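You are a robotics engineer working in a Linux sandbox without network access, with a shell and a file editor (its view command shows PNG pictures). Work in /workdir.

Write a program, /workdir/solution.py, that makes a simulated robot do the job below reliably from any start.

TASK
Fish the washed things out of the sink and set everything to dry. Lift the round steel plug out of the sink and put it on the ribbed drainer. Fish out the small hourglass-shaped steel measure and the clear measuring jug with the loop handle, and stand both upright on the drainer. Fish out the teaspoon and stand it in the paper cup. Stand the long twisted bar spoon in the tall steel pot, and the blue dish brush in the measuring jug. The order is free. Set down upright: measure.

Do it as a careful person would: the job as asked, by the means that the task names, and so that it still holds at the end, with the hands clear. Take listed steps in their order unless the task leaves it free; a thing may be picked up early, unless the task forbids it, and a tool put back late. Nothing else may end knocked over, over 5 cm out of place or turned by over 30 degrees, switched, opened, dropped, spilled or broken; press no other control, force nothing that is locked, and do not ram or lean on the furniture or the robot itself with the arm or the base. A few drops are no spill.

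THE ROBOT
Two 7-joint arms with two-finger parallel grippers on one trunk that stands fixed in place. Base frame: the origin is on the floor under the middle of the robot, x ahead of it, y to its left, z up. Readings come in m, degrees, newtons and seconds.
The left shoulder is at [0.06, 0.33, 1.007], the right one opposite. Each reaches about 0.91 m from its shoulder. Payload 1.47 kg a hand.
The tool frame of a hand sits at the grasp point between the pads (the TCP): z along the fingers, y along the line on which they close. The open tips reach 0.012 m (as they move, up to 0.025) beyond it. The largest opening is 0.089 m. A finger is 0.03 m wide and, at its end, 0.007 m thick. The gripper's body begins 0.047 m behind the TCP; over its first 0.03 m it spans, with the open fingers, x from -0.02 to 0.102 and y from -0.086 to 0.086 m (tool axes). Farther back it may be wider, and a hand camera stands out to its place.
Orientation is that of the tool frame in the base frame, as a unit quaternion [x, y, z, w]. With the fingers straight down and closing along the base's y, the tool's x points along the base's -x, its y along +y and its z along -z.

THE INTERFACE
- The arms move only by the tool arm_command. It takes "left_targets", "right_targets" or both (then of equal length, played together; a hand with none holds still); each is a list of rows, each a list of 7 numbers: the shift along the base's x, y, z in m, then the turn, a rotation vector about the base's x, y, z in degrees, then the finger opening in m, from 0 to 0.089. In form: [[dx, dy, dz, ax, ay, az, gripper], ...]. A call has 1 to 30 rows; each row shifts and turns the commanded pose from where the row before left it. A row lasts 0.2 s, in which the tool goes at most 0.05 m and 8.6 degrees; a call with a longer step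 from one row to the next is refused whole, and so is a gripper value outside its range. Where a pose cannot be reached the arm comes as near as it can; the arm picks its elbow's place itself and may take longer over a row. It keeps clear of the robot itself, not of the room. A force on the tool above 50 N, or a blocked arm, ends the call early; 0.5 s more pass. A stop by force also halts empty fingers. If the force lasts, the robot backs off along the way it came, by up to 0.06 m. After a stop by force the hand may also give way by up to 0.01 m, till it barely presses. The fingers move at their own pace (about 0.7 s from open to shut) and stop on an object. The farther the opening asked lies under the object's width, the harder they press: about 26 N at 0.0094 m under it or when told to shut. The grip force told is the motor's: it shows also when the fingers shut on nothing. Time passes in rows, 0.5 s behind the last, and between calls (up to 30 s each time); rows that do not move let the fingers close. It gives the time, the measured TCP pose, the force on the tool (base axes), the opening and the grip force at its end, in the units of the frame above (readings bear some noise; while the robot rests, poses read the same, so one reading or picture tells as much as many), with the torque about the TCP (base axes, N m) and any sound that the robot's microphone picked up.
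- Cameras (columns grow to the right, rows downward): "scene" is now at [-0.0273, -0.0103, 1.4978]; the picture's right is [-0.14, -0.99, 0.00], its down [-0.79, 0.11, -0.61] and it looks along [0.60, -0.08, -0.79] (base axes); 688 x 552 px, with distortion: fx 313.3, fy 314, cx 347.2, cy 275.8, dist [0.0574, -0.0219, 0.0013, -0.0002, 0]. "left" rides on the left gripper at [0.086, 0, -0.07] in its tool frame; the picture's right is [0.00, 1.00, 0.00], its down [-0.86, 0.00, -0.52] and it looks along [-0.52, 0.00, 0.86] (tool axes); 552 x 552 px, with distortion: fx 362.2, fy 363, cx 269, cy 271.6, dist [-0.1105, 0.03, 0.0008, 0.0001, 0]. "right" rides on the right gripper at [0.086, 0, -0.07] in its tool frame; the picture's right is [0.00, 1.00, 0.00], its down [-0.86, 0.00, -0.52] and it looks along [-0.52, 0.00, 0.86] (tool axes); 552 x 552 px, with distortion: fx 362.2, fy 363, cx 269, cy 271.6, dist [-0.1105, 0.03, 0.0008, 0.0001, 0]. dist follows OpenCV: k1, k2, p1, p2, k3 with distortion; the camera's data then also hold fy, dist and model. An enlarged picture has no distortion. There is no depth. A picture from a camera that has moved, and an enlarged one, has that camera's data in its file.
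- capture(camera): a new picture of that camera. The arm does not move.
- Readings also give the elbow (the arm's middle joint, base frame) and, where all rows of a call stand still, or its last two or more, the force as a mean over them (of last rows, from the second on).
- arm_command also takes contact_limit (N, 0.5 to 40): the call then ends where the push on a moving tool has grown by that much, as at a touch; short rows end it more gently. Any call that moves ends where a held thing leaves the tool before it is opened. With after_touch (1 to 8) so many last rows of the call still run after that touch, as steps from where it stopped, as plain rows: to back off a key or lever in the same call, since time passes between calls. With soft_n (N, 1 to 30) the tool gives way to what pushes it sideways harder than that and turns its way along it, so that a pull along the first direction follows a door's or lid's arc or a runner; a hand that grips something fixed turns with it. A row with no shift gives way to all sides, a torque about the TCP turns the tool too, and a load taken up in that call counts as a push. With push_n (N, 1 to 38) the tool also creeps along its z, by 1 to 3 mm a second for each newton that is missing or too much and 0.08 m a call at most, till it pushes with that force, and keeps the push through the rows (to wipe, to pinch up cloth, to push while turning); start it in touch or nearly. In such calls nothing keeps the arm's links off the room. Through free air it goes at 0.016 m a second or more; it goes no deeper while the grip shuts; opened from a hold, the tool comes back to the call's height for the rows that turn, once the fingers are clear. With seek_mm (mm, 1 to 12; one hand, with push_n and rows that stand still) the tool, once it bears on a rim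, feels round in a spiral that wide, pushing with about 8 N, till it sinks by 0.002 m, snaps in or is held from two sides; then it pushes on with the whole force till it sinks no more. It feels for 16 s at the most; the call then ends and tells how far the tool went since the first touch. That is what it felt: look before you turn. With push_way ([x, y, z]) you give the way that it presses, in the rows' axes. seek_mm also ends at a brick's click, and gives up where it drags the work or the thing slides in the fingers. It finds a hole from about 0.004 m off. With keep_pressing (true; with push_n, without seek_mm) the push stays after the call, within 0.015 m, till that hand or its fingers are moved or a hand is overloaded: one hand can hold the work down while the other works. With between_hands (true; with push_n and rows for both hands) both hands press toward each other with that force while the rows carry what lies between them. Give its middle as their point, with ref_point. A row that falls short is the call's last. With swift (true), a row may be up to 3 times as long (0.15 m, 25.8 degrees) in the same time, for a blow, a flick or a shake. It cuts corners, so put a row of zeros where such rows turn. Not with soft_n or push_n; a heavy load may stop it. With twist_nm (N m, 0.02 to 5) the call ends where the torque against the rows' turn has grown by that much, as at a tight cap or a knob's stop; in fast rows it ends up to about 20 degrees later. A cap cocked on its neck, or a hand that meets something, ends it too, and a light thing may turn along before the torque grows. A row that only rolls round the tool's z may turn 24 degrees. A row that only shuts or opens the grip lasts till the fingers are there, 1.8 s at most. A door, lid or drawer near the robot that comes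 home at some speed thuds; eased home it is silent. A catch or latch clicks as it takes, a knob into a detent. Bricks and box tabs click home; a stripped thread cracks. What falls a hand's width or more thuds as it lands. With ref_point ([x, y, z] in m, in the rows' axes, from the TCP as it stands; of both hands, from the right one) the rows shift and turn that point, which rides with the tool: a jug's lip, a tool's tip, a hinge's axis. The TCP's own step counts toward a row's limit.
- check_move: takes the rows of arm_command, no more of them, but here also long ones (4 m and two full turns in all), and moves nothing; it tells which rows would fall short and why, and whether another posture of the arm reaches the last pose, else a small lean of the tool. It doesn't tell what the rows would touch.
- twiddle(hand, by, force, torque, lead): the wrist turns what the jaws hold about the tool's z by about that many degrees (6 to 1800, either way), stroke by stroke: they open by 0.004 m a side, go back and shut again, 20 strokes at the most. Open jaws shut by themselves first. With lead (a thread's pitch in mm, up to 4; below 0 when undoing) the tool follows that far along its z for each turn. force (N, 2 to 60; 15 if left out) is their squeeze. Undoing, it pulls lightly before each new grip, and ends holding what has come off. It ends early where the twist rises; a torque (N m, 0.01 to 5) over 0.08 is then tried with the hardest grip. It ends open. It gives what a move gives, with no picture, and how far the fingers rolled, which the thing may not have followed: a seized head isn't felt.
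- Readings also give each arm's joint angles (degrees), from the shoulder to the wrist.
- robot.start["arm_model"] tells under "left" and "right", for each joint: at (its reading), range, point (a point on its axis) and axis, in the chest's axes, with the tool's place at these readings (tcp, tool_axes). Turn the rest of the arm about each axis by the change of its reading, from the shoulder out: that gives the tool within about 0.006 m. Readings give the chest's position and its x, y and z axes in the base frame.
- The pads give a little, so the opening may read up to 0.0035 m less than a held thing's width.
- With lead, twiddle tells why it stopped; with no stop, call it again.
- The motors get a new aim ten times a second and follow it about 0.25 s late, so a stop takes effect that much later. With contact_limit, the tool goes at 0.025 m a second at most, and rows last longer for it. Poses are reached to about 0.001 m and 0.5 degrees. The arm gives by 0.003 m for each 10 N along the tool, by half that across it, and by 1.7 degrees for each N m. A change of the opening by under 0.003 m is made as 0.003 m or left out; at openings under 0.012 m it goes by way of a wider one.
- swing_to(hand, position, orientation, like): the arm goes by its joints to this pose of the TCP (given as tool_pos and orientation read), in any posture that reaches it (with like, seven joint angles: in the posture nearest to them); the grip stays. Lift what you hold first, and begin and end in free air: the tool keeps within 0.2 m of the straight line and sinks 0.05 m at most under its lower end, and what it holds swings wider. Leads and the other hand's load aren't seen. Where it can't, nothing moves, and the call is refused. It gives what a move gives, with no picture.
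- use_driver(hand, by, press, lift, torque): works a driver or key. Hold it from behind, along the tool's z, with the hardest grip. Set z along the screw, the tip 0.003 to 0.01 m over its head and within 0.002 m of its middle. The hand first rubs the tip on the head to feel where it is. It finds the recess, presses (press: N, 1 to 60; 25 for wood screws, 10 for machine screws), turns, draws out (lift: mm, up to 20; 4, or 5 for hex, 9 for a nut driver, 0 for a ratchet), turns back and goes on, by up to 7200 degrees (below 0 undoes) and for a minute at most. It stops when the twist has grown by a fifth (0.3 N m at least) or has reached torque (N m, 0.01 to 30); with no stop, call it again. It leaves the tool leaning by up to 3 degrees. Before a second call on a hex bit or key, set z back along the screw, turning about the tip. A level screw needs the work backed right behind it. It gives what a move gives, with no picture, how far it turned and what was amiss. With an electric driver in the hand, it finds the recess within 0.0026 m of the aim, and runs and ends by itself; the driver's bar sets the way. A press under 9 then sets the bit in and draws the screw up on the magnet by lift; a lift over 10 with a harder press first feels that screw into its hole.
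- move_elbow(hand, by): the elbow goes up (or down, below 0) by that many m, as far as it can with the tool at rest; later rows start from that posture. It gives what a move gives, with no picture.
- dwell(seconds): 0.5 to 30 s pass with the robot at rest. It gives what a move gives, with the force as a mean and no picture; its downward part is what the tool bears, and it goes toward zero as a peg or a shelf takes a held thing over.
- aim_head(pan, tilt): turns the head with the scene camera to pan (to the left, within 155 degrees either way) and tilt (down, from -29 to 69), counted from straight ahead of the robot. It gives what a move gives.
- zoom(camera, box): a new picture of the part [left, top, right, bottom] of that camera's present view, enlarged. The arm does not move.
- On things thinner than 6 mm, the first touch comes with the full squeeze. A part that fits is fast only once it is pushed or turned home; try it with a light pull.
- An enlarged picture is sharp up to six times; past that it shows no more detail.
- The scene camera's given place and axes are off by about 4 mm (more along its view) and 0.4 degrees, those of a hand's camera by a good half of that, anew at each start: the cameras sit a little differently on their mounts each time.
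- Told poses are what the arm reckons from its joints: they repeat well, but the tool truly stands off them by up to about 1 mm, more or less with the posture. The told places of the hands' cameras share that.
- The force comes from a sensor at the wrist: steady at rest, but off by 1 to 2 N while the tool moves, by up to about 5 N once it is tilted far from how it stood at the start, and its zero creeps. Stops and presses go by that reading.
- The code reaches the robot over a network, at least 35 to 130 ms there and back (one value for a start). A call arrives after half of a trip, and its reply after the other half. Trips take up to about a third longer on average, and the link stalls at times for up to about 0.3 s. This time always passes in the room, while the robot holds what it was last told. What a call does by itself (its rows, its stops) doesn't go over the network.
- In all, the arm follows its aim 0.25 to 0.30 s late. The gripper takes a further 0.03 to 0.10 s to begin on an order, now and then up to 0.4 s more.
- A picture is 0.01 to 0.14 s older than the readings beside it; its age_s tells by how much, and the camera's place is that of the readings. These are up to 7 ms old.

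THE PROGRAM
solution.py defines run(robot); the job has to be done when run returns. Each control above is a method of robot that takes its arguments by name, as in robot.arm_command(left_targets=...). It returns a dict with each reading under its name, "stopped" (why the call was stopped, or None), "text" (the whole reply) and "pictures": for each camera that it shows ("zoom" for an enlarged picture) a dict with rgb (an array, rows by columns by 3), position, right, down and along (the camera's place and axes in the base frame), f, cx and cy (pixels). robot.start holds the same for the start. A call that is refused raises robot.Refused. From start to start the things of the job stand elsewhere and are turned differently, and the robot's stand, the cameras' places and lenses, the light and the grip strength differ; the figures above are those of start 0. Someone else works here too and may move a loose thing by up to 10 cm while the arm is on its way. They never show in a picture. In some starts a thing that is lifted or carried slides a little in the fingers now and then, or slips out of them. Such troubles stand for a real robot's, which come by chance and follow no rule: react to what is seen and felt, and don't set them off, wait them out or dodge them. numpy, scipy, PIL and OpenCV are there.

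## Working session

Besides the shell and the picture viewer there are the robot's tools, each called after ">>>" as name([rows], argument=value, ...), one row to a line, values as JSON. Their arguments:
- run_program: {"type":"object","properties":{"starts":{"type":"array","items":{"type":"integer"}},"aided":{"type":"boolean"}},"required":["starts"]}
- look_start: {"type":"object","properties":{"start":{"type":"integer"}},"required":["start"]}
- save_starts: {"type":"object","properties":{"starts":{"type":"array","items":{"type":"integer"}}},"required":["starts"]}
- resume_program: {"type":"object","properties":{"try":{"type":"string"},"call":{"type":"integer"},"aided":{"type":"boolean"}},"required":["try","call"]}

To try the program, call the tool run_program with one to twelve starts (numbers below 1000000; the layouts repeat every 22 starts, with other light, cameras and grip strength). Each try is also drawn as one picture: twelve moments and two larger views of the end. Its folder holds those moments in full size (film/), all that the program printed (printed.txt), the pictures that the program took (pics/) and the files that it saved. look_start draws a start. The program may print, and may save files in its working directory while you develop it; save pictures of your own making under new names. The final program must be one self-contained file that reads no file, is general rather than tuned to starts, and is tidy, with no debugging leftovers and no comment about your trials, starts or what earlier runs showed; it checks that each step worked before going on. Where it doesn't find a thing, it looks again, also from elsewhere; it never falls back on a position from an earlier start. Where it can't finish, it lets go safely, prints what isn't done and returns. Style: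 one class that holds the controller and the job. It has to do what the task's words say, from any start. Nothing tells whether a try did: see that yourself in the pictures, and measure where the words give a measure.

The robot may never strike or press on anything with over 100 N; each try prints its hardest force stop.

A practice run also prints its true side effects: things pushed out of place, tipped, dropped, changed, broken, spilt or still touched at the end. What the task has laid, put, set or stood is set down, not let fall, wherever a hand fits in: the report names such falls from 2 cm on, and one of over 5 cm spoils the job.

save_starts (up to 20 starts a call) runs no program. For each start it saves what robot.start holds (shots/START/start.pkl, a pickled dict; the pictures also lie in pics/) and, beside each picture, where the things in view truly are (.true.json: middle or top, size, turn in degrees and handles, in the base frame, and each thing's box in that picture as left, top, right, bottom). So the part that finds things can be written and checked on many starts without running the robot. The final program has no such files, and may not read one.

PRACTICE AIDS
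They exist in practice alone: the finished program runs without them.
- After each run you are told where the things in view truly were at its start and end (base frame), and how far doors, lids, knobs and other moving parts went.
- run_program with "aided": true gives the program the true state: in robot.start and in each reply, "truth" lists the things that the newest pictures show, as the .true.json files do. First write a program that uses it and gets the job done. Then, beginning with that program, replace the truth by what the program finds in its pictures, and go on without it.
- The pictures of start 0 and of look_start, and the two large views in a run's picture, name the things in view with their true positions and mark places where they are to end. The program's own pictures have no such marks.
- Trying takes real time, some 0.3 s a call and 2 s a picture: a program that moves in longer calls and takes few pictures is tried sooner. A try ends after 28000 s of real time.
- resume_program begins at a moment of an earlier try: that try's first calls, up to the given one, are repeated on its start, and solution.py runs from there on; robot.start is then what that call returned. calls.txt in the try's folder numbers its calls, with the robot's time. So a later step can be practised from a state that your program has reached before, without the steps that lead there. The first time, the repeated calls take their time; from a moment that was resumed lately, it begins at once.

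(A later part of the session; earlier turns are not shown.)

```bash
cd /workdir; cat src/a_head.py src/b_shapes.py src/c_helpers.py
```

```text
"""Fish the washed things out of the sink and set everything to dry.

The things are found by matching the edges of simple shape models in pictures from
several places. Grips, set-down places and arm paths are planned against a clearance
model of the robot, the sink and the things. Every step is checked by eye and by touch.
"""
from collections import Counter, namedtuple
from itertools import product

import cv2
import numpy as np
from scipy.optimize import minimize
from scipy.spatial.transform import Rotation

HANDS = ('left', 'right')
X, Y, Z = np.eye(3)
OPEN = 0.089

# The sink unit, in its own frame: the origin lies under the middle of the drainer.
FLOOR, DRAINER, DECK = 0.617, 0.895, 0.906
BASIN_MIDDLE, BASIN_HALF = np.array([-0.025, -0.523]), np.array([0.229, 0.247])
DRAIN = np.array([0.005, -0.523])
DRAINER_HALF = np.array([0.255, 0.23])
FRONT, BACK = -0.308, 0.295
TAP = [((0.265, 0, 0.9), (0.265, 0, 1.06), 0.025, 0.025), ((0.265, 0, 1.06), (0.265, 0, 1.095), 0.04, 0.04),
       ((0.265, 0, 1.02), (0.145, 0, 1.02), 0.022, 0.022), ((0.157, 0, 0.975), (0.157, 0, 1.02), 0.015, 0.015)]
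TAPS = [(np.add(a, (0, y, 0)), np.add(b, (0, y, 0)), ra, rb) for y in (-0.433, -0.613) for a, b, ra, rb in TAP]

# Balls that cover the right arm with all joints at zero: link, place from the shoulder, radius.
ARM_BALLS = np.array([
    (0, 0, 0, -0.2, 0.065), (0, 0, 0, -0.1, 0.06), (0, 0, 0, 0, 0.06),
    (1, 0, 0.05, 0, 0.06), (1, 0, 0.04, 0.06, 0.06), (1, 0, 0.02, 0.12, 0.06),
    (2, 0, 0, 0.18, 0.058), (2, 0.026, 0.02, 0.24, 0.06), (2, 0.052, 0.03, 0.293, 0.058),
    (3, 0.052, -0.06, 0.293, 0.058), (3, -0.01, -0.02, 0.33, 0.058), (3, -0.025, 0, 0.38, 0.05),
    (3, -0.025, 0, 0.42, 0.048), (3, -0.025, 0, 0.46, 0.048),
    (4, -0.025, -0.008, 0.495, 0.046), (4, -0.025, -0.035, 0.535, 0.045), (4, -0.025, -0.048, 0.585, 0.043),
    (4, -0.025, -0.052, 0.636, 0.044),
    (5, -0.025, 0, 0.636, 0.046), (5, -0.025, 0.038, 0.636, 0.046), (5, -0.063, 0.015, 0.645, 0.048),
    (5, -0.101, 0, 0.625, 0.046), (5, -0.101, 0, 0.66, 0.043), (5, -0.101, 0, 0.695, 0.043)])
# Balls that cover the gripper's body and its camera, in the tool frame: place, radius.
BODY_BALLS = np.array(
    [(0, 0, -0.165, 0.041), (0, 0.045, -0.165, 0.014), (0, -0.045, -0.165, 0.014),
     (0.093, 0, -0.082, 0.02), (0.068, 0, -0.1, 0.011), (0.048, 0, -0.114, 0.011)]
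    + [(0, y * s, z, r) for s in (-1, 1) for y, z, r in
       ((0.011, -0.063, 0.023), (0.034, -0.061, 0.021), (0.024, -0.09, 0.031), (0.012, -0.125, 0.038))]
    + [(-0.043, y, z, 0.016) for y in (-0.01, 0.01) for z in (-0.089, -0.108)])
HEAD_BALLS = np.array([(-0.07, 0, 1.5, 0.11)] + [(-0.1, 0, z, 0.05) for z in np.arange(0.8, 1.45, 0.08)])
CAMERA_PLACE = np.array([0.086, 0, -0.07])
CAMERA_AXES = np.array([[0, 1, 0], [-0.8556, 0, -0.5176], [-0.5176, 0, 0.8556]]).T
PARKED = np.radians([-35, -30, 0, 85, 0, 110, 0])

# The things as cut cones (two ends, two radii). Each stands or lies on z = 0; x points to its bowl, head or handle.
SHAPES = {
    'plug': [((0, 0, 0), (0, 0, 0.011), 0.034, 0.034), ((0, 0, 0.011), (0, 0, 0.027), 0.009, 0.009)],
    'measure': [((0, 0, 0), (0, 0, 0.036), 0.0185, 0.009), ((0, 0, 0.036), (0, 0, 0.088), 0.009, 0.0213)],
    'jug': [((0, 0, 0), (0, 0, 0.145), 0.048, 0.057), ((0.092, 0, 0.035), (0.09, 0, 0.122), 0.011, 0.011),
            ((0.06, 0, 0.125), (0.085, 0, 0.125), 0.009, 0.009), ((-0.052, 0, 0.115), (-0.06, 0, 0.138), 0.004, 0.01)],
    'cup': [((0, 0, 0), (0, 0, 0.112), 0.03, 0.044)],
    'pot': [((0, 0, 0), (0, 0, 0.13), 0.041, 0.041)],
    'teaspoon': [((-0.066, 0, 0.002), (0.025, 0, 0.011), 0.0045, 0.003),
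                 ((0.037, 0, 0.008), (0.057, 0, 0.008), 0.012, 0.012)],
    'bar spoon': [((-0.128, 0, 0.0035), (0.11, 0, 0.0035), 0.003, 0.003),
                  ((0.118, 0, 0.0035), (0.135, 0, 0.0035), 0.011, 0.011),
                  ((-0.138, 0, 0.0035), (-0.132, 0, 0.0035), 0.008, 0.008)],
    'brush': [((-0.112, 0, 0.007), (-0.05, 0, 0.013), 0.01, 0.011), ((-0.05, 0, 0.013), (0.05, 0, 0.032), 0.011, 0.008),
              ((0.05, 0, 0.032), (0.085, 0, 0.031), 0.008, 0.009), ((0.1, 0, 0), (0.101, 0, 0.035), 0.025, 0.021)],
}
HOLLOWS = {'jug': [((0, 0, 0.004), (0, 0, 0.29), 0.045, 0.0635)],
           'cup': [((0, 0, 0.005), (0, 0, 0.224), 0.029, 0.054)],
           'pot': [((0, 0, 0.004), (0, 0, 0.26), 0.039, 0.039)]}
HOLDER = {'teaspoon': 'cup', 'bar spoon': 'pot', 'brush': 'jug'}
CONTENT = {holder: name for name, holder in HOLDER.items()}
ORDER = ('jug', 'measure', 'plug', 'teaspoon', 'brush', 'bar spoon')
# Where along its x a long thing may be gripped, and how wide the fingers open for it.
HANDLES = {'teaspoon': (-0.038, -0.03), 'bar spoon': (-0.045, -0.07), 'brush': (-0.07, -0.085)}
APPROACH_OPENING = {'jug': 0.04, 'measure': 0.075, 'plug': 0.05, 'teaspoon': 0.032, 'bar spoon': 0.032, 'brush': 0.05}
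GRIP_WIDTH = {'jug': 0.003, 'measure': 0.042, 'plug': 0.018, 'teaspoon': 0.008, 'bar spoon': 0.005, 'brush': 0.022}

Move = namedtuple('Move', 'cost name final hand before grip places')


def turn(vector):
    """Rotation matrices for rotation vectors of any leading shape."""
    vector = np.asarray(vector, float)
    return Rotation.from_rotvec(vector.reshape(-1, 3)).as_matrix().reshape(vector.shape[:-1] + (3, 3))


def about(axis, degrees):
    return turn(np.radians(degrees)[..., None] * axis)


def frame(axes=np.eye(3), place=np.zeros(3)):
    """Poses as 4 x 4 matrices."""
    axes, place = np.asarray(axes, float), np.asarray(place, float)
    out = np.zeros(np.broadcast_shapes(axes.shape[:-2], place.shape[:-1]) + (4, 4))
    out[..., :3, :3], out[..., :3, 3], out[..., 3, 3] = axes, place, 1
    return out


def nudge(rows):
    """Poses for rows of a shift and a rotation vector."""
    return frame(turn(rows[..., 3:]), rows[..., :3])


def shifted(poses, shift):
    return frame(poses[..., :3, :3], poses[..., :3, 3] + shift)


def carry(poses, points):
    """Points (m, 3) as placed by each of the poses: (..., m, 3)."""
    return points @ np.swapaxes(poses[..., :3, :3], -1, -2) + poses[..., None, :3, 3]


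def gap(start, end):
    """Shifts and rotation vectors that lead from poses to poses."""
    swing = end[..., :3, :3] @ np.swapaxes(start[..., :3, :3], -1, -2)
    spin = Rotation.from_quat(quaternions(swing.reshape(-1, 3, 3))).as_rotvec()
    return end[..., :3, 3] - start[..., :3, 3], spin.reshape(swing.shape[:-1])


def quaternions(m):
    """Unnormalised quaternions of rotation matrices, cheaper than scipy's checked conversion."""
    trace = np.trace(m, axis1=1, axis2=2)
    k = np.empty((len(m), 4, 4))
    k[:, :3, :3] = m + m.transpose(0, 2, 1) + (1 - trace)[:, None, None] * np.eye(3)
    k[:, 3, :3] = k[:, :3, 3] = m[:, [2, 0, 1], [1, 2, 0]] - m[:, [1, 2, 0], [2, 0, 1]]
    k[:, 3, 3] = 1 + trace
    return k[np.arange(len(m)), np.argmax(np.diagonal(k, axis1=1, axis2=2), 1)]


def norm(v):
    return np.sqrt(np.einsum('...i,...i', v, v))


def unit(v):
    return v / np.maximum(norm(v), 1e-9)[..., None]


def grid(*ranges):
    """All combinations of the values, as one flat array per range."""
    return [g.ravel() for g in np.meshgrid(*ranges, indexing='ij')]


def cheapest(cost, count=None):
    """Indices of the least finite costs, least first."""
    order = np.argsort(cost)[:count]
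    return order[np.isfinite(cost[order])]


def corner(a, b):
    """Signed distance to the region where both signed distances are negative."""
    return np.hypot(np.maximum(a, 0), np.maximum(b, 0)) + np.minimum(np.maximum(a, b), 0)


def outside_box(xy, half, rounding):
    return corner(np.abs(xy[..., 0]) - half[0] + rounding, np.abs(xy[..., 1]) - half[1] + rounding) - rounding


def cone_distance(points, cones):
    """Signed distance from points to solid cut cones, each given by its two ends and their radii."""
    best = np.full(points.shape[:-1], np.inf)
    for a, b, ra, rb in cones:
        axis = np.subtract(b, a)
        length, offset = norm(axis), points - a
        along = offset @ (axis / length)
        radial = np.sqrt(np.maximum(np.einsum('...i,...i', offset, offset) - along ** 2, 0))
        radius = ra + (rb - ra) * np.clip(along / length, 0, 1)
        best = np.minimum(best, corner(radial - radius, np.abs(along - length / 2) - length / 2))
    return best


def ring(axis, count):
    """Unit vectors all round an axis."""
    u = unit(np.cross(axis, X if abs(axis[0]) < 0.7 else Z))
    angle = np.linspace(0, 2 * np.pi, count, endpoint=False)[:, None]
    return np.cos(angle) * u + np.sin(angle) * np.cross(axis, u)


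def cone_balls(cones):
    """Balls (place, radius) that cover cones: a chain for a thin one, hoops for a wide one."""
    balls = []
    for a, b, ra, rb in cones:
        axis = np.subtract(b, a)
        for t in np.linspace(0, 1, 2 + int(norm(axis) / 0.03)):
            middle, radius = a + t * axis, ra + t * (rb - ra)
            if max(ra, rb) < 0.016:
                balls.append((*middle, radius))
            else:
                balls += [(*p, 0.003) for p in middle + (radius - 0.003) * ring(unit(axis), 6 + int(radius / 0.012))]
    return np.array(balls)


def finger_reach(opening):
    """How far the finger tips stand beyond the TCP."""
    return np.sqrt(0.0547 ** 2 - (opening / 2 - 0.0085) ** 2) - 0.0292


def finger_balls(opening):
    tip, half = finger_reach(opening), opening / 2
    pads = [(x, half + r, tip - back, r) for x in (-0.01, 0.01) for back, r in ((0.005, 0.005), (0.018, 0.008))]
    links = [(0, half + 0.011, tip - 0.042, 0.015), (0, 0.043 + 0.72 * half, -0.045 - 0.5 * half, 0.013)]
    return np.array([(x, y * s, z, r) for x, y, z, r in pads + links for s in (-1, 1)])


def ball_gaps(a, ra, b, rb):
    """Least gap between two sets of balls, for each entry of the leading axis."""
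    square = (a * a).sum(-1)[..., :, None] + (b * b).sum(-1)[..., None, :] - 2 * a @ np.swapaxes(b, -1, -2)
    return (np.sqrt(np.maximum(square, 0)) - ra[:, None] - rb).min((-1, -2))
```

```bash
cd /workdir; cat src/d_vision.py; cat old/src_ctx2/d_edges.py | tail -60; cat old/src_ctx2/d_models.py | tail -60
```

```text
def strand(points, radii, count, thick=1.0, glitter=False):
    """Samples along a line: place, direction, offset, flare, thickness, and whether glitter is due instead of an edge.

    With radii the line is the axis of a body, round or flattened, and the samples lie on both sides of its outline.
    """
    table = np.column_stack([np.array(points, float), np.broadcast_to(radii, len(points))])
    run = np.concatenate([[0], np.cumsum(norm(np.diff(table[:, :3], axis=0)))])
    knots = np.column_stack([np.interp(np.linspace(0, run[-1], 2 * count + 1), run, column) for column in table.T])
    middle, step = knots[1::2], np.diff(knots[::2], axis=0)
    sides = [np.column_stack([middle[:, :3], unit(step[:, :3]), side * middle[:, 3], step[:, 3] / norm(step[:, :3]),
                              np.tile((thick, glitter), (count, 1))]) for side in ((1, -1) if np.any(radii) else (1,))]
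    return np.vstack(sides)


def hoop(middle, radius, count, straight=(0, 0), spout=0.0):
    """Samples round a level ellipse, which may have a spout, or straight sides that make it a rounded box."""
    angle = np.radians(np.arange(1, 362, 2))[:, None]
    way = np.hstack([np.cos(angle), np.sin(angle)])
    points = way * (radius + spout * np.exp(-((angle - np.pi) / 0.3) ** 2)) + np.sign(way) * straight
    return strand(np.hstack([points, 0 * angle]) + middle, 0, count)


def upright(heights, radii, count):
    return strand([(0, 0, z) for z in heights], radii, count)


def knob(middle, radius):
    return np.vstack([strand([middle - 1e-4 * way, middle + 1e-4 * way], radius, 1) for way in (*ring(Z, 12)[:6], Z)])


def model(*parts):
    """All samples of a thing, and a table that gives the means over its parts."""
    sizes = [len(part) for part in parts]
    return np.vstack(parts), np.repeat(np.diag(1 / np.array(sizes)), sizes, 0)


BALLS = {name: cone_balls(cones) for name, cones in SHAPES.items()}
# What each thing shows in a picture, part by part.
MODELS = {
    'sink': model(np.vstack([strand([(x, -0.195, 0.892), (x, 0.205, 0.892)], 0, 6) for x in np.linspace(-0.2166, 0.186, 10)]),
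                  hoop((-0.001, -0.0005, 0.895), 0.0295, 60, (0.2275, 0.203)),
                  hoop((-0.028, -0.52, 0.8995), 0.052, 60, (0.188, 0.205)),
                  np.r_[hoop((-0.023, -0.521, 0.6195), 0.038, 60, (0.186, 0.204)), hoop((*DRAIN, 0.616), 0.046, 20)]),
    'plug': model(np.r_[hoop((0, 0, 0.005), 0.0335, 24), hoop((0, 0, 0.0085), 0.027, 18)], knob((0, 0, 0.0195), 0.0095)),
    'measure': model(np.r_[hoop((0, 0, 0.0885), 0.0212, 24), hoop((0, 0, 0.001), 0.019, 10),
                           upright((0, 0.036, 0.0885), (0.019, 0.009, 0.0212), 7)]),
    'jug': model(hoop((0, 0, 0.146), 0.0595, 36, spout=0.0115),
                 np.r_[hoop((0, 0, 0.002), 0.0495, 20), upright((0, 0.146), (0.0495, 0.0595), 6)],
                 strand([(0.059, 0, 0.136), (0.09, 0, 0.13), (0.094, 0, 0.11), (0.092, 0, 0.035)], 0.0095, 10)),
    'cup': model(np.r_[hoop((0, 0, 0.113), 0.045, 32), upright((0, 0.105), (0.03, 0.0425), 6), hoop((0, 0, 0.002), 0.03, 8)]),
    'pot': model(np.r_[hoop((0, 0, 0.1305), 0.041, 32), upright((0, 0.13), 0.0405, 6), hoop((0, 0, 0), 0.04, 8)]),
    'teaspoon': model(*np.split(hoop((0.047, 0, 0.0105), (0.0225, 0.014), 18), 3),
                      np.r_[strand([(-0.066, 0, 0.0025), (-0.03, 0, 0.005)], (0.0045, 0.004), 4, 0.4),
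                            hoop((-0.065, 0, 0.0025), 0.0045, 6)[2:4]],
                      strand([(-0.03, 0, 0.005), (0.005, 0, 0.012), (0.022, 0, 0.013)], (0.004, 0.002, 0.0015), 6, 0.6)),
    'bar spoon': model(hoop((0.124, 0, 0.0075), (0.019, 0.0125), 18), hoop((-0.136, 0, 0.005), (0.0085, 0.0075), 10),
                       *np.split(strand([(-0.125, 0, 0.0035), (0.105, 0, 0.0035)], 0, 30, glitter=True), 3)),
    'brush': model(hoop((0.0965, 0, 0.034), 0.0195, 14), hoop((-0.1175, 0, 0.008), 0.01, 12)[3:9],
                   strand([(-0.11, 0, 0.008), (-0.06, 0, 0.012), (-0.015, 0, 0.02)], (0.011, 0.0115, 0.01), 8, 0.6),
                   strand([(-0.015, 0, 0.02), (0.03, 0, 0.033), (0.075, 0, 0.035)], (0.01, 0.006, 0.0085), 8, 0.7)),
}
SPAN = {name: norm(edges[:, :3]).max() for name, (edges, _) in MODELS.items()}
# The support that a thing in plain sight usually gets.
USUAL = {'sink': 0.4, 'plug': 0.42, 'measure': 0.55, 'jug': 0.3, 'cup': 0.5, 'pot': 0.5, 'teaspoon': 0.5,
         'bar spoon': 0.42, 'brush': 0.47}


def blur(picture, sigma):
    return cv2.GaussianBlur(picture, (0, 0), sigma)


def edge_field(rgb, shrink):
    """Edges of a picture as doubled-angle vectors, and its glitter, both hardly depending on the contrast."""
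    picture = cv2.resize(rgb, None, fx=1 / shrink, fy=1 / shrink, interpolation=cv2.INTER_AREA).astype(np.float32)
    picture = blur(255 * (picture / 255) ** 0.6, 0.5)
    gx, gy = cv2.Scharr(picture, -1, 1, 0) / 32, cv2.Scharr(picture, -1, 0, 1) / 32
    tensor = np.dstack([(gx * gx - gy * gy).mean(2), (2 * gx * gy).mean(2), (gx * gx + gy * gy).mean(2)])
    fine, coarse = blur(tensor, 0.6), blur(tensor, 1.1)
    level = blur(tensor, 2.5)[..., 2:] + 16 * np.median(fine[..., 2]) + 0.2
    glitter = coarse[..., 2:] - norm(coarse[..., :2])[..., None]
    return np.dstack([2 * fine[..., :2] / (level + fine[..., 2:]), 4 * glitter / (level + coarse[..., 2:])])


def spread_field(view, distance, play):
    """A view's edge field, spread by a play (m) at a distance, with a layer for what is in sight; and its scale."""
    pixel = max(distance, 0.05) / view.f
    shrink = 2 ** int(np.clip(np.log2(0.001 / pixel) + 0.5, 0, 2))
    spread = round(2 * np.log2(max(play / pixel / shrink, 0.7)))
    if shrink not in view.fields:
        view.fields[shrink] = edge_field(view.rgb, shrink)
    if (shrink, spread) not in view.fields:
        seen = cv2.resize(view.seen, view.fields[shrink].shape[1::-1], interpolation=cv2.INTER_AREA)[..., None]
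        edges, sigma = view.fields[shrink] * seen, 2 ** (spread / 2)
        edges = (blur(edges, sigma) - 0.8 * blur(edges, 2 * sigma + 4)) * np.hypot(1, sigma / 2)
        view.fields[shrink, spread] = np.dstack([edges, seen]).astype(np.float32)
    return view.fields[shrink, spread], shrink


def project(view, points):
    local = (points - view.pose[:3, 3]) @ view.pose[:3, :3]
    return local[..., :2] / np.maximum(local[..., 2:], 0.01) * view.f + view.centre


def support(view, samples, poses, play):
    """How well a view shows each sample of a model at each pose, and how well it could."""
    local = (np.linalg.inv(view.pose) @ poses)[:, :3].transpose(1, 0, 2).astype(np.float32)
    samples = samples.T.astype(np.float32)
    place, way = local[..., :3] @ samples[:3] + local[..., 3:], local[..., :3] @ samples[3:6]
    offset, flare, thick, glitter = samples[6:]
    sight = place / np.sqrt((place * place).sum(0))
    facing = (way * sight).sum(0)
    weight = square = np.sqrt(np.maximum(1 - facing * facing, 1e-4))
    if offset.any():
        towards = np.clip(flare * facing / square, -1, 1)
        sideways = np.sqrt(1 - towards * towards)
        outwards = (np.cross(way, sight, axis=0) * np.sign(offset) * sideways + (sight - way * facing) * towards) / square
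        flattened = np.sqrt(np.abs(1 - (1 - thick ** 2) * (outwards * local[..., 2:3]).sum(0) ** 2))
        place, way, weight = place + outwards * np.abs(offset) * flattened, way + outwards * flare, weight * sideways
    field, shrink = spread_field(view, norm(place[:, len(poses) // 2].mean(1)), play)
    spot = place[:2] / np.maximum(place[2], 0.001)
    du, dv = way[:2] - spot * way[2]
    columns, rows = (spot * np.float32(view.f) + np.float32(view.centre + 0.5)[:, None, None]) / shrink - 0.5
    found = cv2.remap(field, columns, rows, cv2.INTER_LINEAR)
    along = (found[..., 0] * (dv * dv - du * du) - found[..., 1] * 2 * du * dv) / (du * du + dv * dv + 1e-9)
    return np.where(glitter, found[..., 2], along) * weight, found[..., 3] * weight


def agreement(parts):
    """One figure for the support of all parts, which a missing part pulls down."""
    return np.exp(np.log(np.logaddexp(30 * parts, 1) / 30).mean(-1))


def likeness(views, name, poses, play):
    """How well the views show a thing at each pose: about 1 where it is, and a third or less elsewhere."""
    (samples, parts), flat, scores = MODELS[name], poses.reshape(-1, 4, 4), []
    for batch in np.array_split(flat, 1 + len(flat) // 3000):
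        found, seen = sum(np.array(support(view, samples, batch, play)) @ parts for view in views)
        scores.append(agreement((found + 0.04) / (seen + 0.4)))
    return np.concatenate(scores).reshape(poses.shape[:-2]) / USUAL[name]


def scan(views, name, attitudes, middle, half, step):
    """The likeliest poses for a thing in one of the attitudes, anywhere on a level field round a pose."""
    xs, ys = (np.arange(-h, h, step) for h in half)
    kinds = (1, 0, 0, 0, 0, 1, 0), (0.707, 0.707, 0, 0, 0, 1, 0), (1, 0, 0, 0, 0, 1, 1)
    probes = np.array([(x, 0, 0, *kind) for kind in kinds for x in xs])
    (samples, parts), pad, layers, scores = MODELS[name], int((SPAN[name] + 0.07) / step), {}, []

    def layer(height):
        if height not in layers:
            found, seen = np.sum([support(view, probes, middle @ frame(place=ys[:, None] * Y + height * Z), step)
                                  for view in views], 0)
            layers[height] = [np.pad(channel, pad) for channel in np.split(found / (seen + 0.5), 3, 1)]
        return layers[height]

    for attitude in attitudes:
        ways = samples[:, 3:6] @ attitude[:3, :3].T
        places = carry(attitude, samples[:, :3]) + np.cross(ways, Z) * samples[:, 6:7]
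        a, b, level = ways[:, 0], ways[:, 1], np.abs(ways[:, 2]) < 0.6
        blends = np.where(samples[:, 9:], Z, np.column_stack([a * a - b * b, 2 * a * b, 0 * a]))
        maps = np.zeros((parts.shape[1], len(ys), len(xs)), np.float32)
        for (x, y, z), blend, share in zip(places[level], blends[level], parts[level] / (parts[level].sum(0) + 1e-9)):
            column, row = pad + round(x / step), pad + round(y / step)
            for channel, factor in zip(layer(round(z / 0.008) * 0.008), np.float32(blend * share.max())):
                if factor:
                    maps[share.argmax()] += factor * channel[row:row + len(ys), column:column + len(xs)]
        scores.append(agreement(np.moveaxis(maps, 0, -1)))
    best, choice = np.max(scores, 0), np.argmax(scores, 0)
    row, column = np.nonzero(best == cv2.dilate(best, np.ones((5, 5))))
    top = cheapest(-best[row, column], 40)
    row, column = row[top], column[top]
    return middle @ frame(place=np.column_stack([xs[column], ys[row], 0 * row])) @ attitudes[choice[row, column]]
    pixel = distance / view.f
    shrink = 2 ** int(np.clip(np.log2(PAR['res'] / pixel) + 0.5, 0, 2))
    spread = round(2 * np.log2(max(play / pixel / shrink, 0.7)))
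    if (shrink, spread) not in view.fields:
        if shrink not in view.fields:
            view.fields[shrink] = edge_field(view.rgb, shrink)
        edges, sigma = view.fields[shrink], 2 ** (spread / 2)
        seen = cv2.resize(view.seen, edges.shape[1::-1], interpolation=cv2.INTER_AREA)[..., None]
        edges = edges * seen
        edges = blur(edges, sigma) - 0.8 * blur(edges, 2 * sigma + 4)
        view.fields[shrink, spread] = np.dstack([edges * np.hypot(1, sigma / 2), seen]).astype(np.float32)
    return view.fields[shrink, spread], shrink


def cross(a, b):
    """Cross products over the first axis."""
    return np.array([a[1] * b[2] - a[2] * b[1], a[2] * b[0] - a[0] * b[2], a[0] * b[1] - a[1] * b[0]])


def edge_support(view, edges, poses, play):
    """How well the view shows each edge sample of a model at each pose, and how well it could."""
    local = (np.linalg.inv(view.pose) @ poses)[:, :3].transpose(1, 0, 2).astype(np.float32)
    edges = edges.T.astype(np.float32)
    place, way = local[..., :3] @ edges[:3] + local[..., 3:], local[..., :3] @ edges[3:6]
    offset, flare, glitter = edges[6:]
    sight = place / np.sqrt((place * place).sum(0))
    facing = (way * sight).sum(0)
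    weight = square = np.sqrt(np.maximum(1 - facing * facing, 1e-4))
    if offset.any():
        towards = np.clip(flare * facing / square, -1, 1)
        sideways = np.sqrt(1 - towards * towards)
        outwards = (cross(way, sight) * np.sign(offset) * sideways + (sight - way * facing) * towards) / square
        place, way, weight = place + outwards * np.abs(offset), way + outwards * flare, weight * sideways
    depth = np.maximum(place[2], 0.01)
    spot = place[:2] / depth
    du, dv = way[:2] - spot * way[2]
    field, shrink = blurred_edges(view, view.distance, play)
    columns, rows = (spot * np.float32(view.f) + np.float32(view.centre + 0.5)[:, None, None]) / shrink - 0.5
    found = cv2.remap(field, columns, rows, cv2.INTER_LINEAR)
    along = (found[..., 0] * (dv * dv - du * du) - found[..., 1] * 2 * du * dv) / (du * du + dv * dv + 1e-9)
    return np.where(glitter, found[..., 2], along) * weight, found[..., 3] * weight


PAR = dict(res=0.001, soft=0.03, doubt=0.4, prior=0.1)


def nudge(rows):
    """Poses for rows of a shift and a rotation vector."""
    return frame(turn(rows[..., 3:]), rows[..., :3])


def climb(score, starts, spread, rounds, random):
    """Moves rows of parameters uphill on a score by random trials that draw in from the given spread."""
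    rows, count = starts, 8 * starts.shape[1]
    for step in range(rounds):
        trials = random.normal(0, spread * 0.25 ** (step / rounds), (len(rows), count // 2, rows.shape[1]))
        trials = rows[:, None] + np.concatenate([trials, -trials], 1)
        order = np.argsort(-score(trials), axis=1)[:, :count // 6]
        rows = np.take_along_axis(trials, order[..., None], 1).mean(1)
    return rows

def likeness(views, name, poses, play):
    """How well the views show a thing at each of the poses."""
    edges, parts = MODELS[name]
    found, seen = np.sum([edge_support(view, edges, poses.reshape(-1, 4, 4), play) for view in views], 0) @ parts
    return agreement((found + PAR['prior'] * PAR['doubt']) / (seen + PAR['doubt'])).reshape(poses.shape[:-2])


def scan(views, name, attitudes, middle, half, step, count):
    """The likeliest poses for a thing in one of the attitudes, anywhere on a level field round a pose."""
    xs, ys = (np.arange(-h, h, step) for h in half)
    probes = np.array([(x, 0, 0, a, b, 0, 0, 0, glitter) for a, b, glitter in ((1, 0, 0), (0.707, 0.707, 0), (1, 0, 1)) for x in xs])
    edges, parts = MODELS[name]
    pad, layers, best = int(norm(edges[:, :3]).max() / step) + 20, {}, []

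    def layer(height):
        if height not in layers:
            rows = middle @ frame(place=ys[:, None] * Y + height * Z)
            found, seen = np.sum([edge_support(view, probes, rows, step) for view in views], 0)
            layers[height] = np.pad((found / (seen + 0.5)).reshape(len(ys), 3, -1).swapaxes(0, 1), ((0, 0), (pad, pad), (pad, pad)))
        return layers[height]

    for attitude in attitudes:
        ways = edges[:, 3:6] @ attitude[:3, :3].T
        places = carry(attitude, edges[:, :3]) + np.cross(ways, Z) * edges[:, 6:7]
        flat = np.abs(ways[:, 2]) < 0.6
        maps = np.zeros((parts.shape[1], len(ys), len(xs)), np.float32)
        blends = np.where(edges[:, 8:], Z, np.column_stack([ways[:, 0] ** 2 - ways[:, 1] ** 2, 2 * ways[:, 0] * ways[:, 1], 0 * flat]))
        for (x, y, z), blend, share in zip(places[flat], blends[flat], parts[flat] / (parts[flat].sum(0) + 1e-9)):
            column, row = pad + round(x / step), pad + round(y / step)
            for channel, factor in zip(layer(round(z / 0.008) * 0.008), blend * share.max()):
                if factor:
                    maps[share.argmax()] += np.float32(factor) * channel[row:row + len(ys), column:column + len(xs)]
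        best.append(agreement(np.moveaxis(maps, 0, -1)))
    value, choice = np.max(best, 0), np.argmax(best, 0)
    row, column = np.nonzero(value == cv2.dilate(value, np.ones((5, 5))))
    top = np.argsort(-value[row, column])[:count]
    row, column = row[top], column[top]
    return middle @ frame(place=np.column_stack([xs[column], ys[row], 0 * row])) @ attitudes[choice[row, column]]


def fit(views, name, poses, freedom, random, pivot=None):
    """The likeliest of the poses, each bettered within the freedom about a pivot or its own place, best first."""
    poses = poses[np.argsort(-likeness(views, name, poses, 0.003))[:24]]
    pivots = frame(place=poses[:, :3, 3]) if pivot is None else np.tile(pivot, (len(poses), 1, 1))
    held = np.linalg.inv(pivots) @ poses
    basis = np.diag([1, 1, 1, *[1 / SPAN[name]] * 3])[list(freedom)]

    def placed(rows):
        return pivots[:, None] @ nudge(rows @ basis) @ held[:, None]

    rows = np.zeros((len(poses), len(basis)))
    for play in (0.003, 0.0012):
        rows = climb(lambda trials: likeness(views, name, placed(trials), play), rows, 0.9 * play, 1 + len(basis), random)
    poses = placed(rows[:, None])[:, 0]
    score = likeness(views, name, poses, 0.0012)
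    return poses[np.argsort(-score)], np.sort(score)[::-1]


SPAN = {name: norm(edges[:, :3]).max() for name, (edges, _) in MODELS.items()}
```

```bash
cd /workdir; cat src/e_motion.py src/f_look.py
```

```text
class Setback(Exception):
    """A step did not go as planned."""


class SinkJob:
    """The controller of the robot and the job that it does."""

    def __init__(self, robot):
        self.robot = robot
        self.state = robot.start
        self.random = np.random.default_rng(1)
        self.arms = {hand: self.arm_model(hand) for hand in HANDS}
        self.opening = {hand: OPEN for hand in HANDS}
        self.load = {hand: None for hand in HANDS}
        self.sink = None
        self.things = {}
        self.done = {'cup', 'pot'}
        self.laid_aside = Counter()

    # ---------------------------------------------------------------- readings

    def call(self, control, **arguments):
        try:
            reply = getattr(self.robot, control)(**arguments)
        except self.robot.Refused as refusal:
            raise Setback(f'{control} was refused: {refusal}') from refusal
        self.state = {**self.state, **reply}
        return reply

    def joints(self, hand):
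        return np.radians(self.state[hand + '_joint angles'])

    def tool(self, hand):
        return frame(Rotation.from_quat(self.state[hand + '_orientation']).as_matrix(), self.state[hand + '_tool_pos'])

    def width(self, hand):
        return self.state[hand + '_grip_width']

    # -------------------------------------------------------------- kinematics

    def arm_model(self, hand):
        """Joint axes, tool pose and covering balls of an arm with all joints at zero."""
        told = self.state['arm_model'][hand]
        chest = frame(np.transpose(self.state['chest axes']), self.state['chest position'])
        arm = {'point': carry(chest, np.array(told['point'])), 'axis': unit(np.array(told['axis']) @ chest[:3, :3].T)}
        links = self.link_poses(arm, -np.radians([told['at']]))[0]
        axes = Rotation.from_matrix(np.transpose(told['tool_axes'])).as_matrix()
        arm = {'point': carry(links, arm['point'])[range(7), range(7)],
               'axis': np.einsum('jab,jb->ja', links[:, :3, :3], arm['axis']),
               'tool': links[6] @ chest @ frame(axes, told['tcp']), 'range': np.radians(told['range']).T}
        arm['side'] = np.sign(arm['axis'][0, 2])
        arm['balls'] = arm['point'][0] + ARM_BALLS[:, 1:4] * (1, arm['side'], 1)
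        return arm

    @staticmethod
    def link_poses(arm, q):
        cross = np.cross(np.eye(3), arm['axis'][:, None])
        axes = np.eye(3) + np.sin(q)[..., None, None] * cross + (1 - np.cos(q))[..., None, None] * (cross @ cross)
        links = frame(axes, arm['point'] - np.einsum('njab,jb->nja', axes, arm['point']))
        for j in range(1, 7):
            links[:, j] = links[:, j - 1] @ links[:, j]
        return links

    def tool_at(self, hand, q):
        return self.link_poses(self.arms[hand], np.atleast_2d(q))[:, 6] @ self.arms[hand]['tool']

    def solve(self, hand, goals, q, rounds, ease=np.ones(7)):
        """Damped least-squares steps from postures q towards tool poses; gives postures and whether they do."""
        arm, scale = self.arms[hand], np.array([1, 1, 1, 0.3, 0.3, 0.3])
        low, high = arm['range']
        for step in range(rounds + 1):
            links = self.link_poses(arm, q)
            tools = links[:, 6] @ arm['tool']
            miss = np.concatenate(gap(tools, goals), 1) * scale
            if step == rounds:
                break
            axes = np.einsum('njab,jb->nja', links[:, :, :3, :3], arm['axis'])
            points = np.einsum('njab,jb->nja', links[:, :, :3, :3], arm['point']) + links[:, :, :3, 3]
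            rates = np.concatenate([np.cross(axes, tools[:, None, :3, 3] - points), axes], 2) * scale * ease[:, None]
            normal = rates.transpose(0, 2, 1) @ rates + (2e-5 + 0.05 * norm(miss) ** 2)[:, None, None] * np.eye(6)
            change = (rates @ np.linalg.solve(normal, miss[..., None]))[..., 0] * ease
            q = q + change * np.minimum(1, 0.6 / np.maximum(np.abs(change).max(1, keepdims=True), 1e-9))
            q[:, 1::2] = np.clip(q[:, 1::2], low[1::2], high[1::2])
            q[:, ::2] = (q[:, ::2] + np.pi) % (2 * np.pi) - np.pi
        within = np.all((q > low + 0.2) & (q < high - 0.2), 1) & (q[:, 3] > 0.4)
        return q, within & (norm(miss) < 0.001)

    def wrists(self, hand, tools):
        """About where the wrist stands from the shoulder at these tool poses."""
        return tools[:, :3, 3] - 0.247 * tools[:, :3, 2] - self.arms[hand]['point'][0]

    def postures(self, hand, goals):
        """Postures that reach the tool poses, elbow up or to a side, with the index of the pose for each."""
        arm, wrist = self.arms[hand], self.wrists(hand, goals)
        index, elbow = grid(np.flatnonzero(norm(wrist) < 0.72), (0, -0.7, 0.7))
        bearing = arm['side'] * np.arctan2(wrist[index, 1], wrist[index, 0])
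        q = np.tile(np.radians([0, 15, 0, 85, 0, 60, 0.0]), (len(index), 1))
        q[:, 0], q[:, 2] = bearing - elbow, elbow
        if not len(index):
            return q, index
        q, good = self.solve(hand, goals[index], q, 16, np.array([1, 1, 0.3, 1, 1, 1, 1]))
        good &= np.abs(q[:, 0]) < 1.9
        return q[good], index[good]

    @staticmethod
    def strain(q):
        """How awkward postures are: twisted, stretched or near the ends of the joints."""
        beyond = np.maximum(np.abs(np.degrees(q) - (0, 0, 0, 92, 0, 70, 0)) - (70, 70, 45, 48, 80, 60, 125), 0)
        return ((beyond / (40, 30, 60, 20, 60, 40, 30)) ** 2).sum(1) + 0.1 * q[:, 2] ** 2 + 0.05 * q[:, 4] ** 2

    # --------------------------------------------------------------- clearance

    def room_distance(self, points):
        """Distance from points to the sink unit, the wall, the taps and whatever stands beside the unit."""
        if self.sink is None:
            return np.minimum(corner(0.16 - points[..., 0], points[..., 2] - 1.06), 0.72 - points[..., 0])
        p = (points - self.sink[:3, 3]) @ self.sink[:3, :3]
        x, y, z = p[..., 0], p[..., 1], p[..., 2]
        slope = 0.02 * np.clip(z - FLOOR, 0, DECK - FLOOR)
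        in_basin = np.maximum(slope - outside_box(p[..., :2] - BASIN_MIDDLE, BASIN_HALF, 0.05), 0)
        on_drainer = np.maximum(0.006 - outside_box(p[..., :2], DRAINER_HALF, 0.02), 0)
        deck = corner(np.where(x < FRONT, FRONT - x, in_basin + on_drainer - 1e-3), z - DECK)
        deck = np.where((in_basin + on_drainer > 0) | (x < FRONT), deck, z - DECK)
        ground = np.where(x < FRONT, np.inf, z - np.where(in_basin > 0, FLOOR, DRAINER))
        beside = corner(np.maximum(0.62 - np.abs(y + 0.25), FRONT + 0.1 - x), z - 1.2)
        counter = corner(np.maximum(y + 0.81, FRONT - 0.1 - x), z - 0.94)
        return np.minimum.reduce([deck, ground, beside, counter, BACK - x, cone_distance(p, TAPS)])

    def robot_balls(self, hand, q, opening=None, load=None):
        """Balls of the arm, the gripper's body, the fingers and a load, in this order."""
        arm = self.arms[hand]
        links = self.link_poses(arm, np.atleast_2d(q))
        own = links[:, ARM_BALLS[:, 0].astype(int)]
        places = np.einsum('nmab,mb->nma', own[..., :3, :3], arm['balls']) + own[..., :3, 3]
        tools = links[:, 6] @ arm['tool']
        riding = np.vstack([BODY_BALLS, finger_balls(self.opening[hand] if opening is None else opening)])
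        places, radii = [places, carry(tools, riding[:, :3])], [ARM_BALLS[:, 4], riding[:, 3]]
        if load:
            places.append(carry(tools @ load[1], BALLS[load[0]][:, :3]))
            radii.append(BALLS[load[0]][:, 3])
        return np.concatenate(places, 1), np.concatenate(radii)

    def clearance(self, hand, q, opening=None, load=None, near=None, alone=False):
        """The least gap to anything in each posture.

        With near (a thing's name, or True) the working end, which is the load or else the
        fingers, may touch that thing and the ground. With alone, the other arm is left out.
        """
        places, radii = self.robot_balls(hand, q, opening, load)
        body, fingers = len(ARM_BALLS), len(ARM_BALLS) + len(BODY_BALLS)
        free_end = len(radii) - len(BALLS[load[0]]) if load else fingers
        raised = places.copy()
        if near:
            raised[:, fingers:, 2] += 0.03
        least = (self.room_distance(raised[:, 6:]) - radii[6:]).min(1)
        for name, pose in self.things.items():
            if not load or name != load[0]:
                reach = slice(4, free_end if name == near else None)
                local = (places[:, reach] - pose[:3, 3]) @ pose[:3, :3]
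                distance = cone_distance(local, SHAPES[name])
                if name in HOLLOWS:
                    distance = np.maximum(distance, -cone_distance(local, HOLLOWS[name]))
                least = np.minimum(least, (distance - radii[reach]).min(1))
        selves = [ball_gaps(places[:, body:], radii[body:], places[:, :16], radii[:16]) + 0.01,
                  ball_gaps(places[:, 18:body], radii[18:body], places[:, :8], radii[:8]),
                  ball_gaps(places[:, 6:], radii[6:], HEAD_BALLS[:, :3], HEAD_BALLS[:, 3])]
        other = self.other(hand)
        other_places, other_radii = self.robot_balls(other, PARKED if alone else self.joints(other),
                                                     load=self.load[other])
        selves.append(ball_gaps(places[:, 6:], radii[6:], other_places, other_radii) - 0.02)
        return np.minimum.reduce([least] + selves)

    @staticmethod
    def other(hand):
        return HANDS[1 - HANDS.index(hand)]

    def along_line(self, hand, q, goals, **how):
        """Follows straight tool paths from postures q; gives the end postures and the least gap on each."""
        start = self.tool_at(hand, q)
        shift, spin = gap(start, goals)
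        steps = 1 + int(max(norm(shift).max() / 0.025, norm(spin).max() / 0.12))
        least = np.full(len(q), np.inf)
        for t in np.arange(1, steps + 1) / steps:
            before = q
            q, good = self.solve(hand, frame(turn(spin * t) @ start[:, :3, :3], start[:, :3, 3] + shift * t), q, 3)
            good &= np.abs(q - before).max(1) < 0.35
            least = np.minimum(least, np.where(good, self.clearance(hand, q, **how), -1))
        return q, least

    # ------------------------------------------------------------------ motion

    def route(self, hand, start, goal, margin):
        """Postures that lead from start to goal with the margin kept: two random trees, then short cuts."""
        load = self.load[hand]
        ends = np.array([start, goal])
        at_ends = self.clearance(hand, ends, load=load) - 0.002
        lever = np.array([0.7, 0.7, 0.5, 0.6, 0.3, 0.35, 0.2])

        def free_part(a, b):
            q = a + (b - a) * np.linspace(0, 1, 2 + int(np.abs(b - a) @ lever / 0.025))[1:, None]
            need = np.minimum(margin, (at_ends + 0.08 * norm((q[:, None] - ends) * lever)).min(1))
            return q[np.cumprod(self.clearance(hand, q, load=load) >= need).astype(bool)], len(q)

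        def free(a, b):
            part, whole = free_part(a, b)
            return len(part) == whole

        def grow(tree, target):
            parent = np.argmin(norm((np.array([node for node, _ in tree]) - target) * lever))
            part, whole = free_part(tree[parent][0], target)
            if len(part) == whole or len(part) > 2:
                tree.append((part[-1 if len(part) == whole else -2], parent))
            return len(part) == whole

        def branch(tree):
            nodes, index = [], len(tree) - 1
            while index is not None:
                nodes.append(tree[index][0])
                index = tree[index][1]
            return nodes

        if free(start, goal):
            return [goal]
        trees = [(start, None)], [(goal, None)]
        low, high = self.arms[hand]['range']
        for count in range(400):
            target = start + (goal - start) * self.random.random() + self.random.normal(0, 0.25 + count / 600, 7)
            target[[1, 3]] -= 0.2 * self.random.random(2)
            target = np.clip(target, np.maximum(low + 0.25, (-2, -2, -2, 0.4, -3, -3, -3)), high - 0.25)
            grow(trees[count % 2], target)
            if grow(trees[1 - count % 2], trees[count % 2][-1][0]):
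                break
        else:
            return None
        path = branch(trees[0])[::-1] + branch(trees[1])[1:]
        for _ in range(3):
            path = [q for a, b in zip(path, path[1:]) for q in np.linspace(a, b, 4, endpoint=False)] + [goal]
            kept = [0]
            while kept[-1] < len(path) - 1:
                kept.append(next((j for j in range(len(path) - 1, kept[-1] + 1, -1) if free(path[kept[-1]], path[j])),
                                 kept[-1] + 1))
            path = [path[j] for j in kept]
        return path[1:]

    def swing(self, hand, goal):
        """Takes the arm through free air to a posture."""
        path = next(filter(None, (self.route(hand, self.joints(hand), goal, margin)
                                  for margin in (0.045, 0.028, 0.015))), None)
        if path is None:
            raise Setback(f'no free way for the {hand} arm')
        while path:
            if self.swing_leg(hand, path[0]):
                path.pop(0)

    def swing_leg(self, hand, goal):
        """Swings as far towards a posture as the tool's way stays nearly straight; tells if it is there."""
        start = self.joints(hand)
        for parts in (1, 2, 3, 5, 8):
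            q = np.linspace(start, start + (goal - start) / parts, 12)
            tools = self.tool_at(hand, q)
            way = tools[:, :3, 3]
            winding = norm(way - np.linspace(way[0], way[-1], 12)).max() > 0.08
            sinking = way[:, 2].min() < min(way[0, 2], way[-1, 2]) - 0.025
            whirling = self.load[hand] and np.abs(q[-1] - start).max() > 1.35
            if parts < 8 and (winding or sinking or whirling):
                continue
            try:
                reply = self.robot.swing_to(hand=hand, position=way[-1].tolist(), like=np.degrees(q[-1]).tolist(),
                                            orientation=Rotation.from_matrix(tools[-1, :3, :3]).as_quat().tolist())
            except self.robot.Refused:
                continue
            self.state = {**self.state, **reply}
            if reply['stopped']:
                raise Setback(f"the {hand} arm stopped: {reply['stopped']}")
            return parts == 1
        raise Setback(f'the {hand} arm will not swing there')

    def glide(self, hand, goal, step=0.025, touch=None):
        """Moves the tool straight to a pose; with touch (newtons) it stops at a contact and tells so."""
        shift, spin = gap(self.tool(hand), goal)
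        count = 1 + int(max(norm(shift) / step, norm(spin) / 0.08))
        row = [*map(float, shift / count), *map(float, np.degrees(spin) / count), self.opening[hand]]
        for first in range(0, count, 30):
            rows = {hand + '_targets': [row] * min(30, count - first)}
            reply = self.call('arm_command', **rows, **({'contact_limit': touch} if touch else {}))
            if reply['stopped']:
                if touch and 'as much as was asked' in reply['stopped']:
                    return True
                raise Setback(f"the {hand} arm stopped: {reply['stopped']}")
        return False

    def set_fingers(self, hand, opening):
        self.opening[hand] = float(opening)
        self.call('arm_command', **{hand + '_targets': [[0, 0, 0, 0, 0, 0, self.opening[hand]]] * 2})

    def park(self, hand):
        if norm(self.tool(hand)[:3, 3] - self.tool_at(hand, PARKED)[0, :3, 3]) > 0.02:
            self.swing(hand, PARKED)

    # ----------------------------------------------------------------- looking

    def blocked(self, eye, points, balls):
        """Whether the balls hide each of the points from an eye."""
        places, radii = balls
        rays = points - eye
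        along = np.clip((rays @ (places - eye).T) / (rays * rays).sum(1)[:, None], 0, 1)
        return (norm(eye + along[..., None] * rays[:, None] - places) < radii).any(1)

    def vantage(self, target, distance, way, hands=HANDS, unlike=()):
        """Takes a free hand to where its camera sees the target from about that distance and way."""
        lean, bearing, roll, share = grid((0, 14, 28), range(0, 360, 60), range(0, 360, 45), (1, 0.8))
        keep = (lean > 0) | (bearing == 0)
        lean, bearing, roll, share = lean[keep], bearing[keep], roll[keep], share[keep]
        base = Rotation.align_vectors([-unit(np.array(way, float))], [Z])[0].as_matrix()
        sight = base @ about(Z, bearing) @ about(Y, lean) @ about(Z, roll - bearing)
        eyes = target - (distance * share)[:, None] * sight[:, :, 2]
        axes = sight @ about(X, np.array(-7.0)) @ CAMERA_AXES.T
        goals = frame(axes, eyes - axes @ CAMERA_PLACE)
        rays = eyes[:, None] + (target - eyes)[:, None] * np.linspace(0, 0.85, 12)[:, None]
        price = (lean / 20) ** 2 + 4 * (1 - share) + 150 * np.maximum(0.03 - self.room_distance(rays)[:, :9].min(1), 0)
        for name, pose in self.things.items():
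            if norm((pose[:3, 3] - target)[:2]) > 0.03:
                price += 3 * (cone_distance((rays - pose[:3, 3]) @ pose[:3, :3], SHAPES[name]).min(1) < 0.02)
        for eye in unlike:
            price += 4 * np.maximum(1 - norm(unit(eyes - target) - unit(eye - target)) / 0.35, 0)
        options = []
        for hand in hands:
            q, index = self.postures(hand, goals)
            if self.load[hand] or not len(q):
                continue
            other = self.other(hand)
            room = self.clearance(hand, q, OPEN, alone=not self.load[other])
            cost = price[index] + self.strain(q) + 0.25 * norm(q - self.joints(hand)) + 40 * np.maximum(0.06 - room, 0)
            if self.load[other]:
                places, radii = self.robot_balls(other, self.joints(other))
                count = len(ARM_BALLS) + len(BODY_BALLS)
                cost += 5 * self.blocked(target, eyes[index], (places[0, :count], radii[:count] + 0.01))
            options += [(cost[i], hand, q[i]) for i in np.argsort(cost + 100 * (room < 0.03))[:3] if room[i] >= 0.03]
        for _, hand, q in sorted(options, key=lambda option: option[0]):
            try:
                if not self.load[self.other(hand)]:
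                    self.park(self.other(hand))
                if self.opening[hand] < OPEN:
                    self.set_fingers(hand, OPEN)
                self.swing(hand, q)
                return hand
            except Setback as setback:
                print('looking from elsewhere:', setback)
        return None
```

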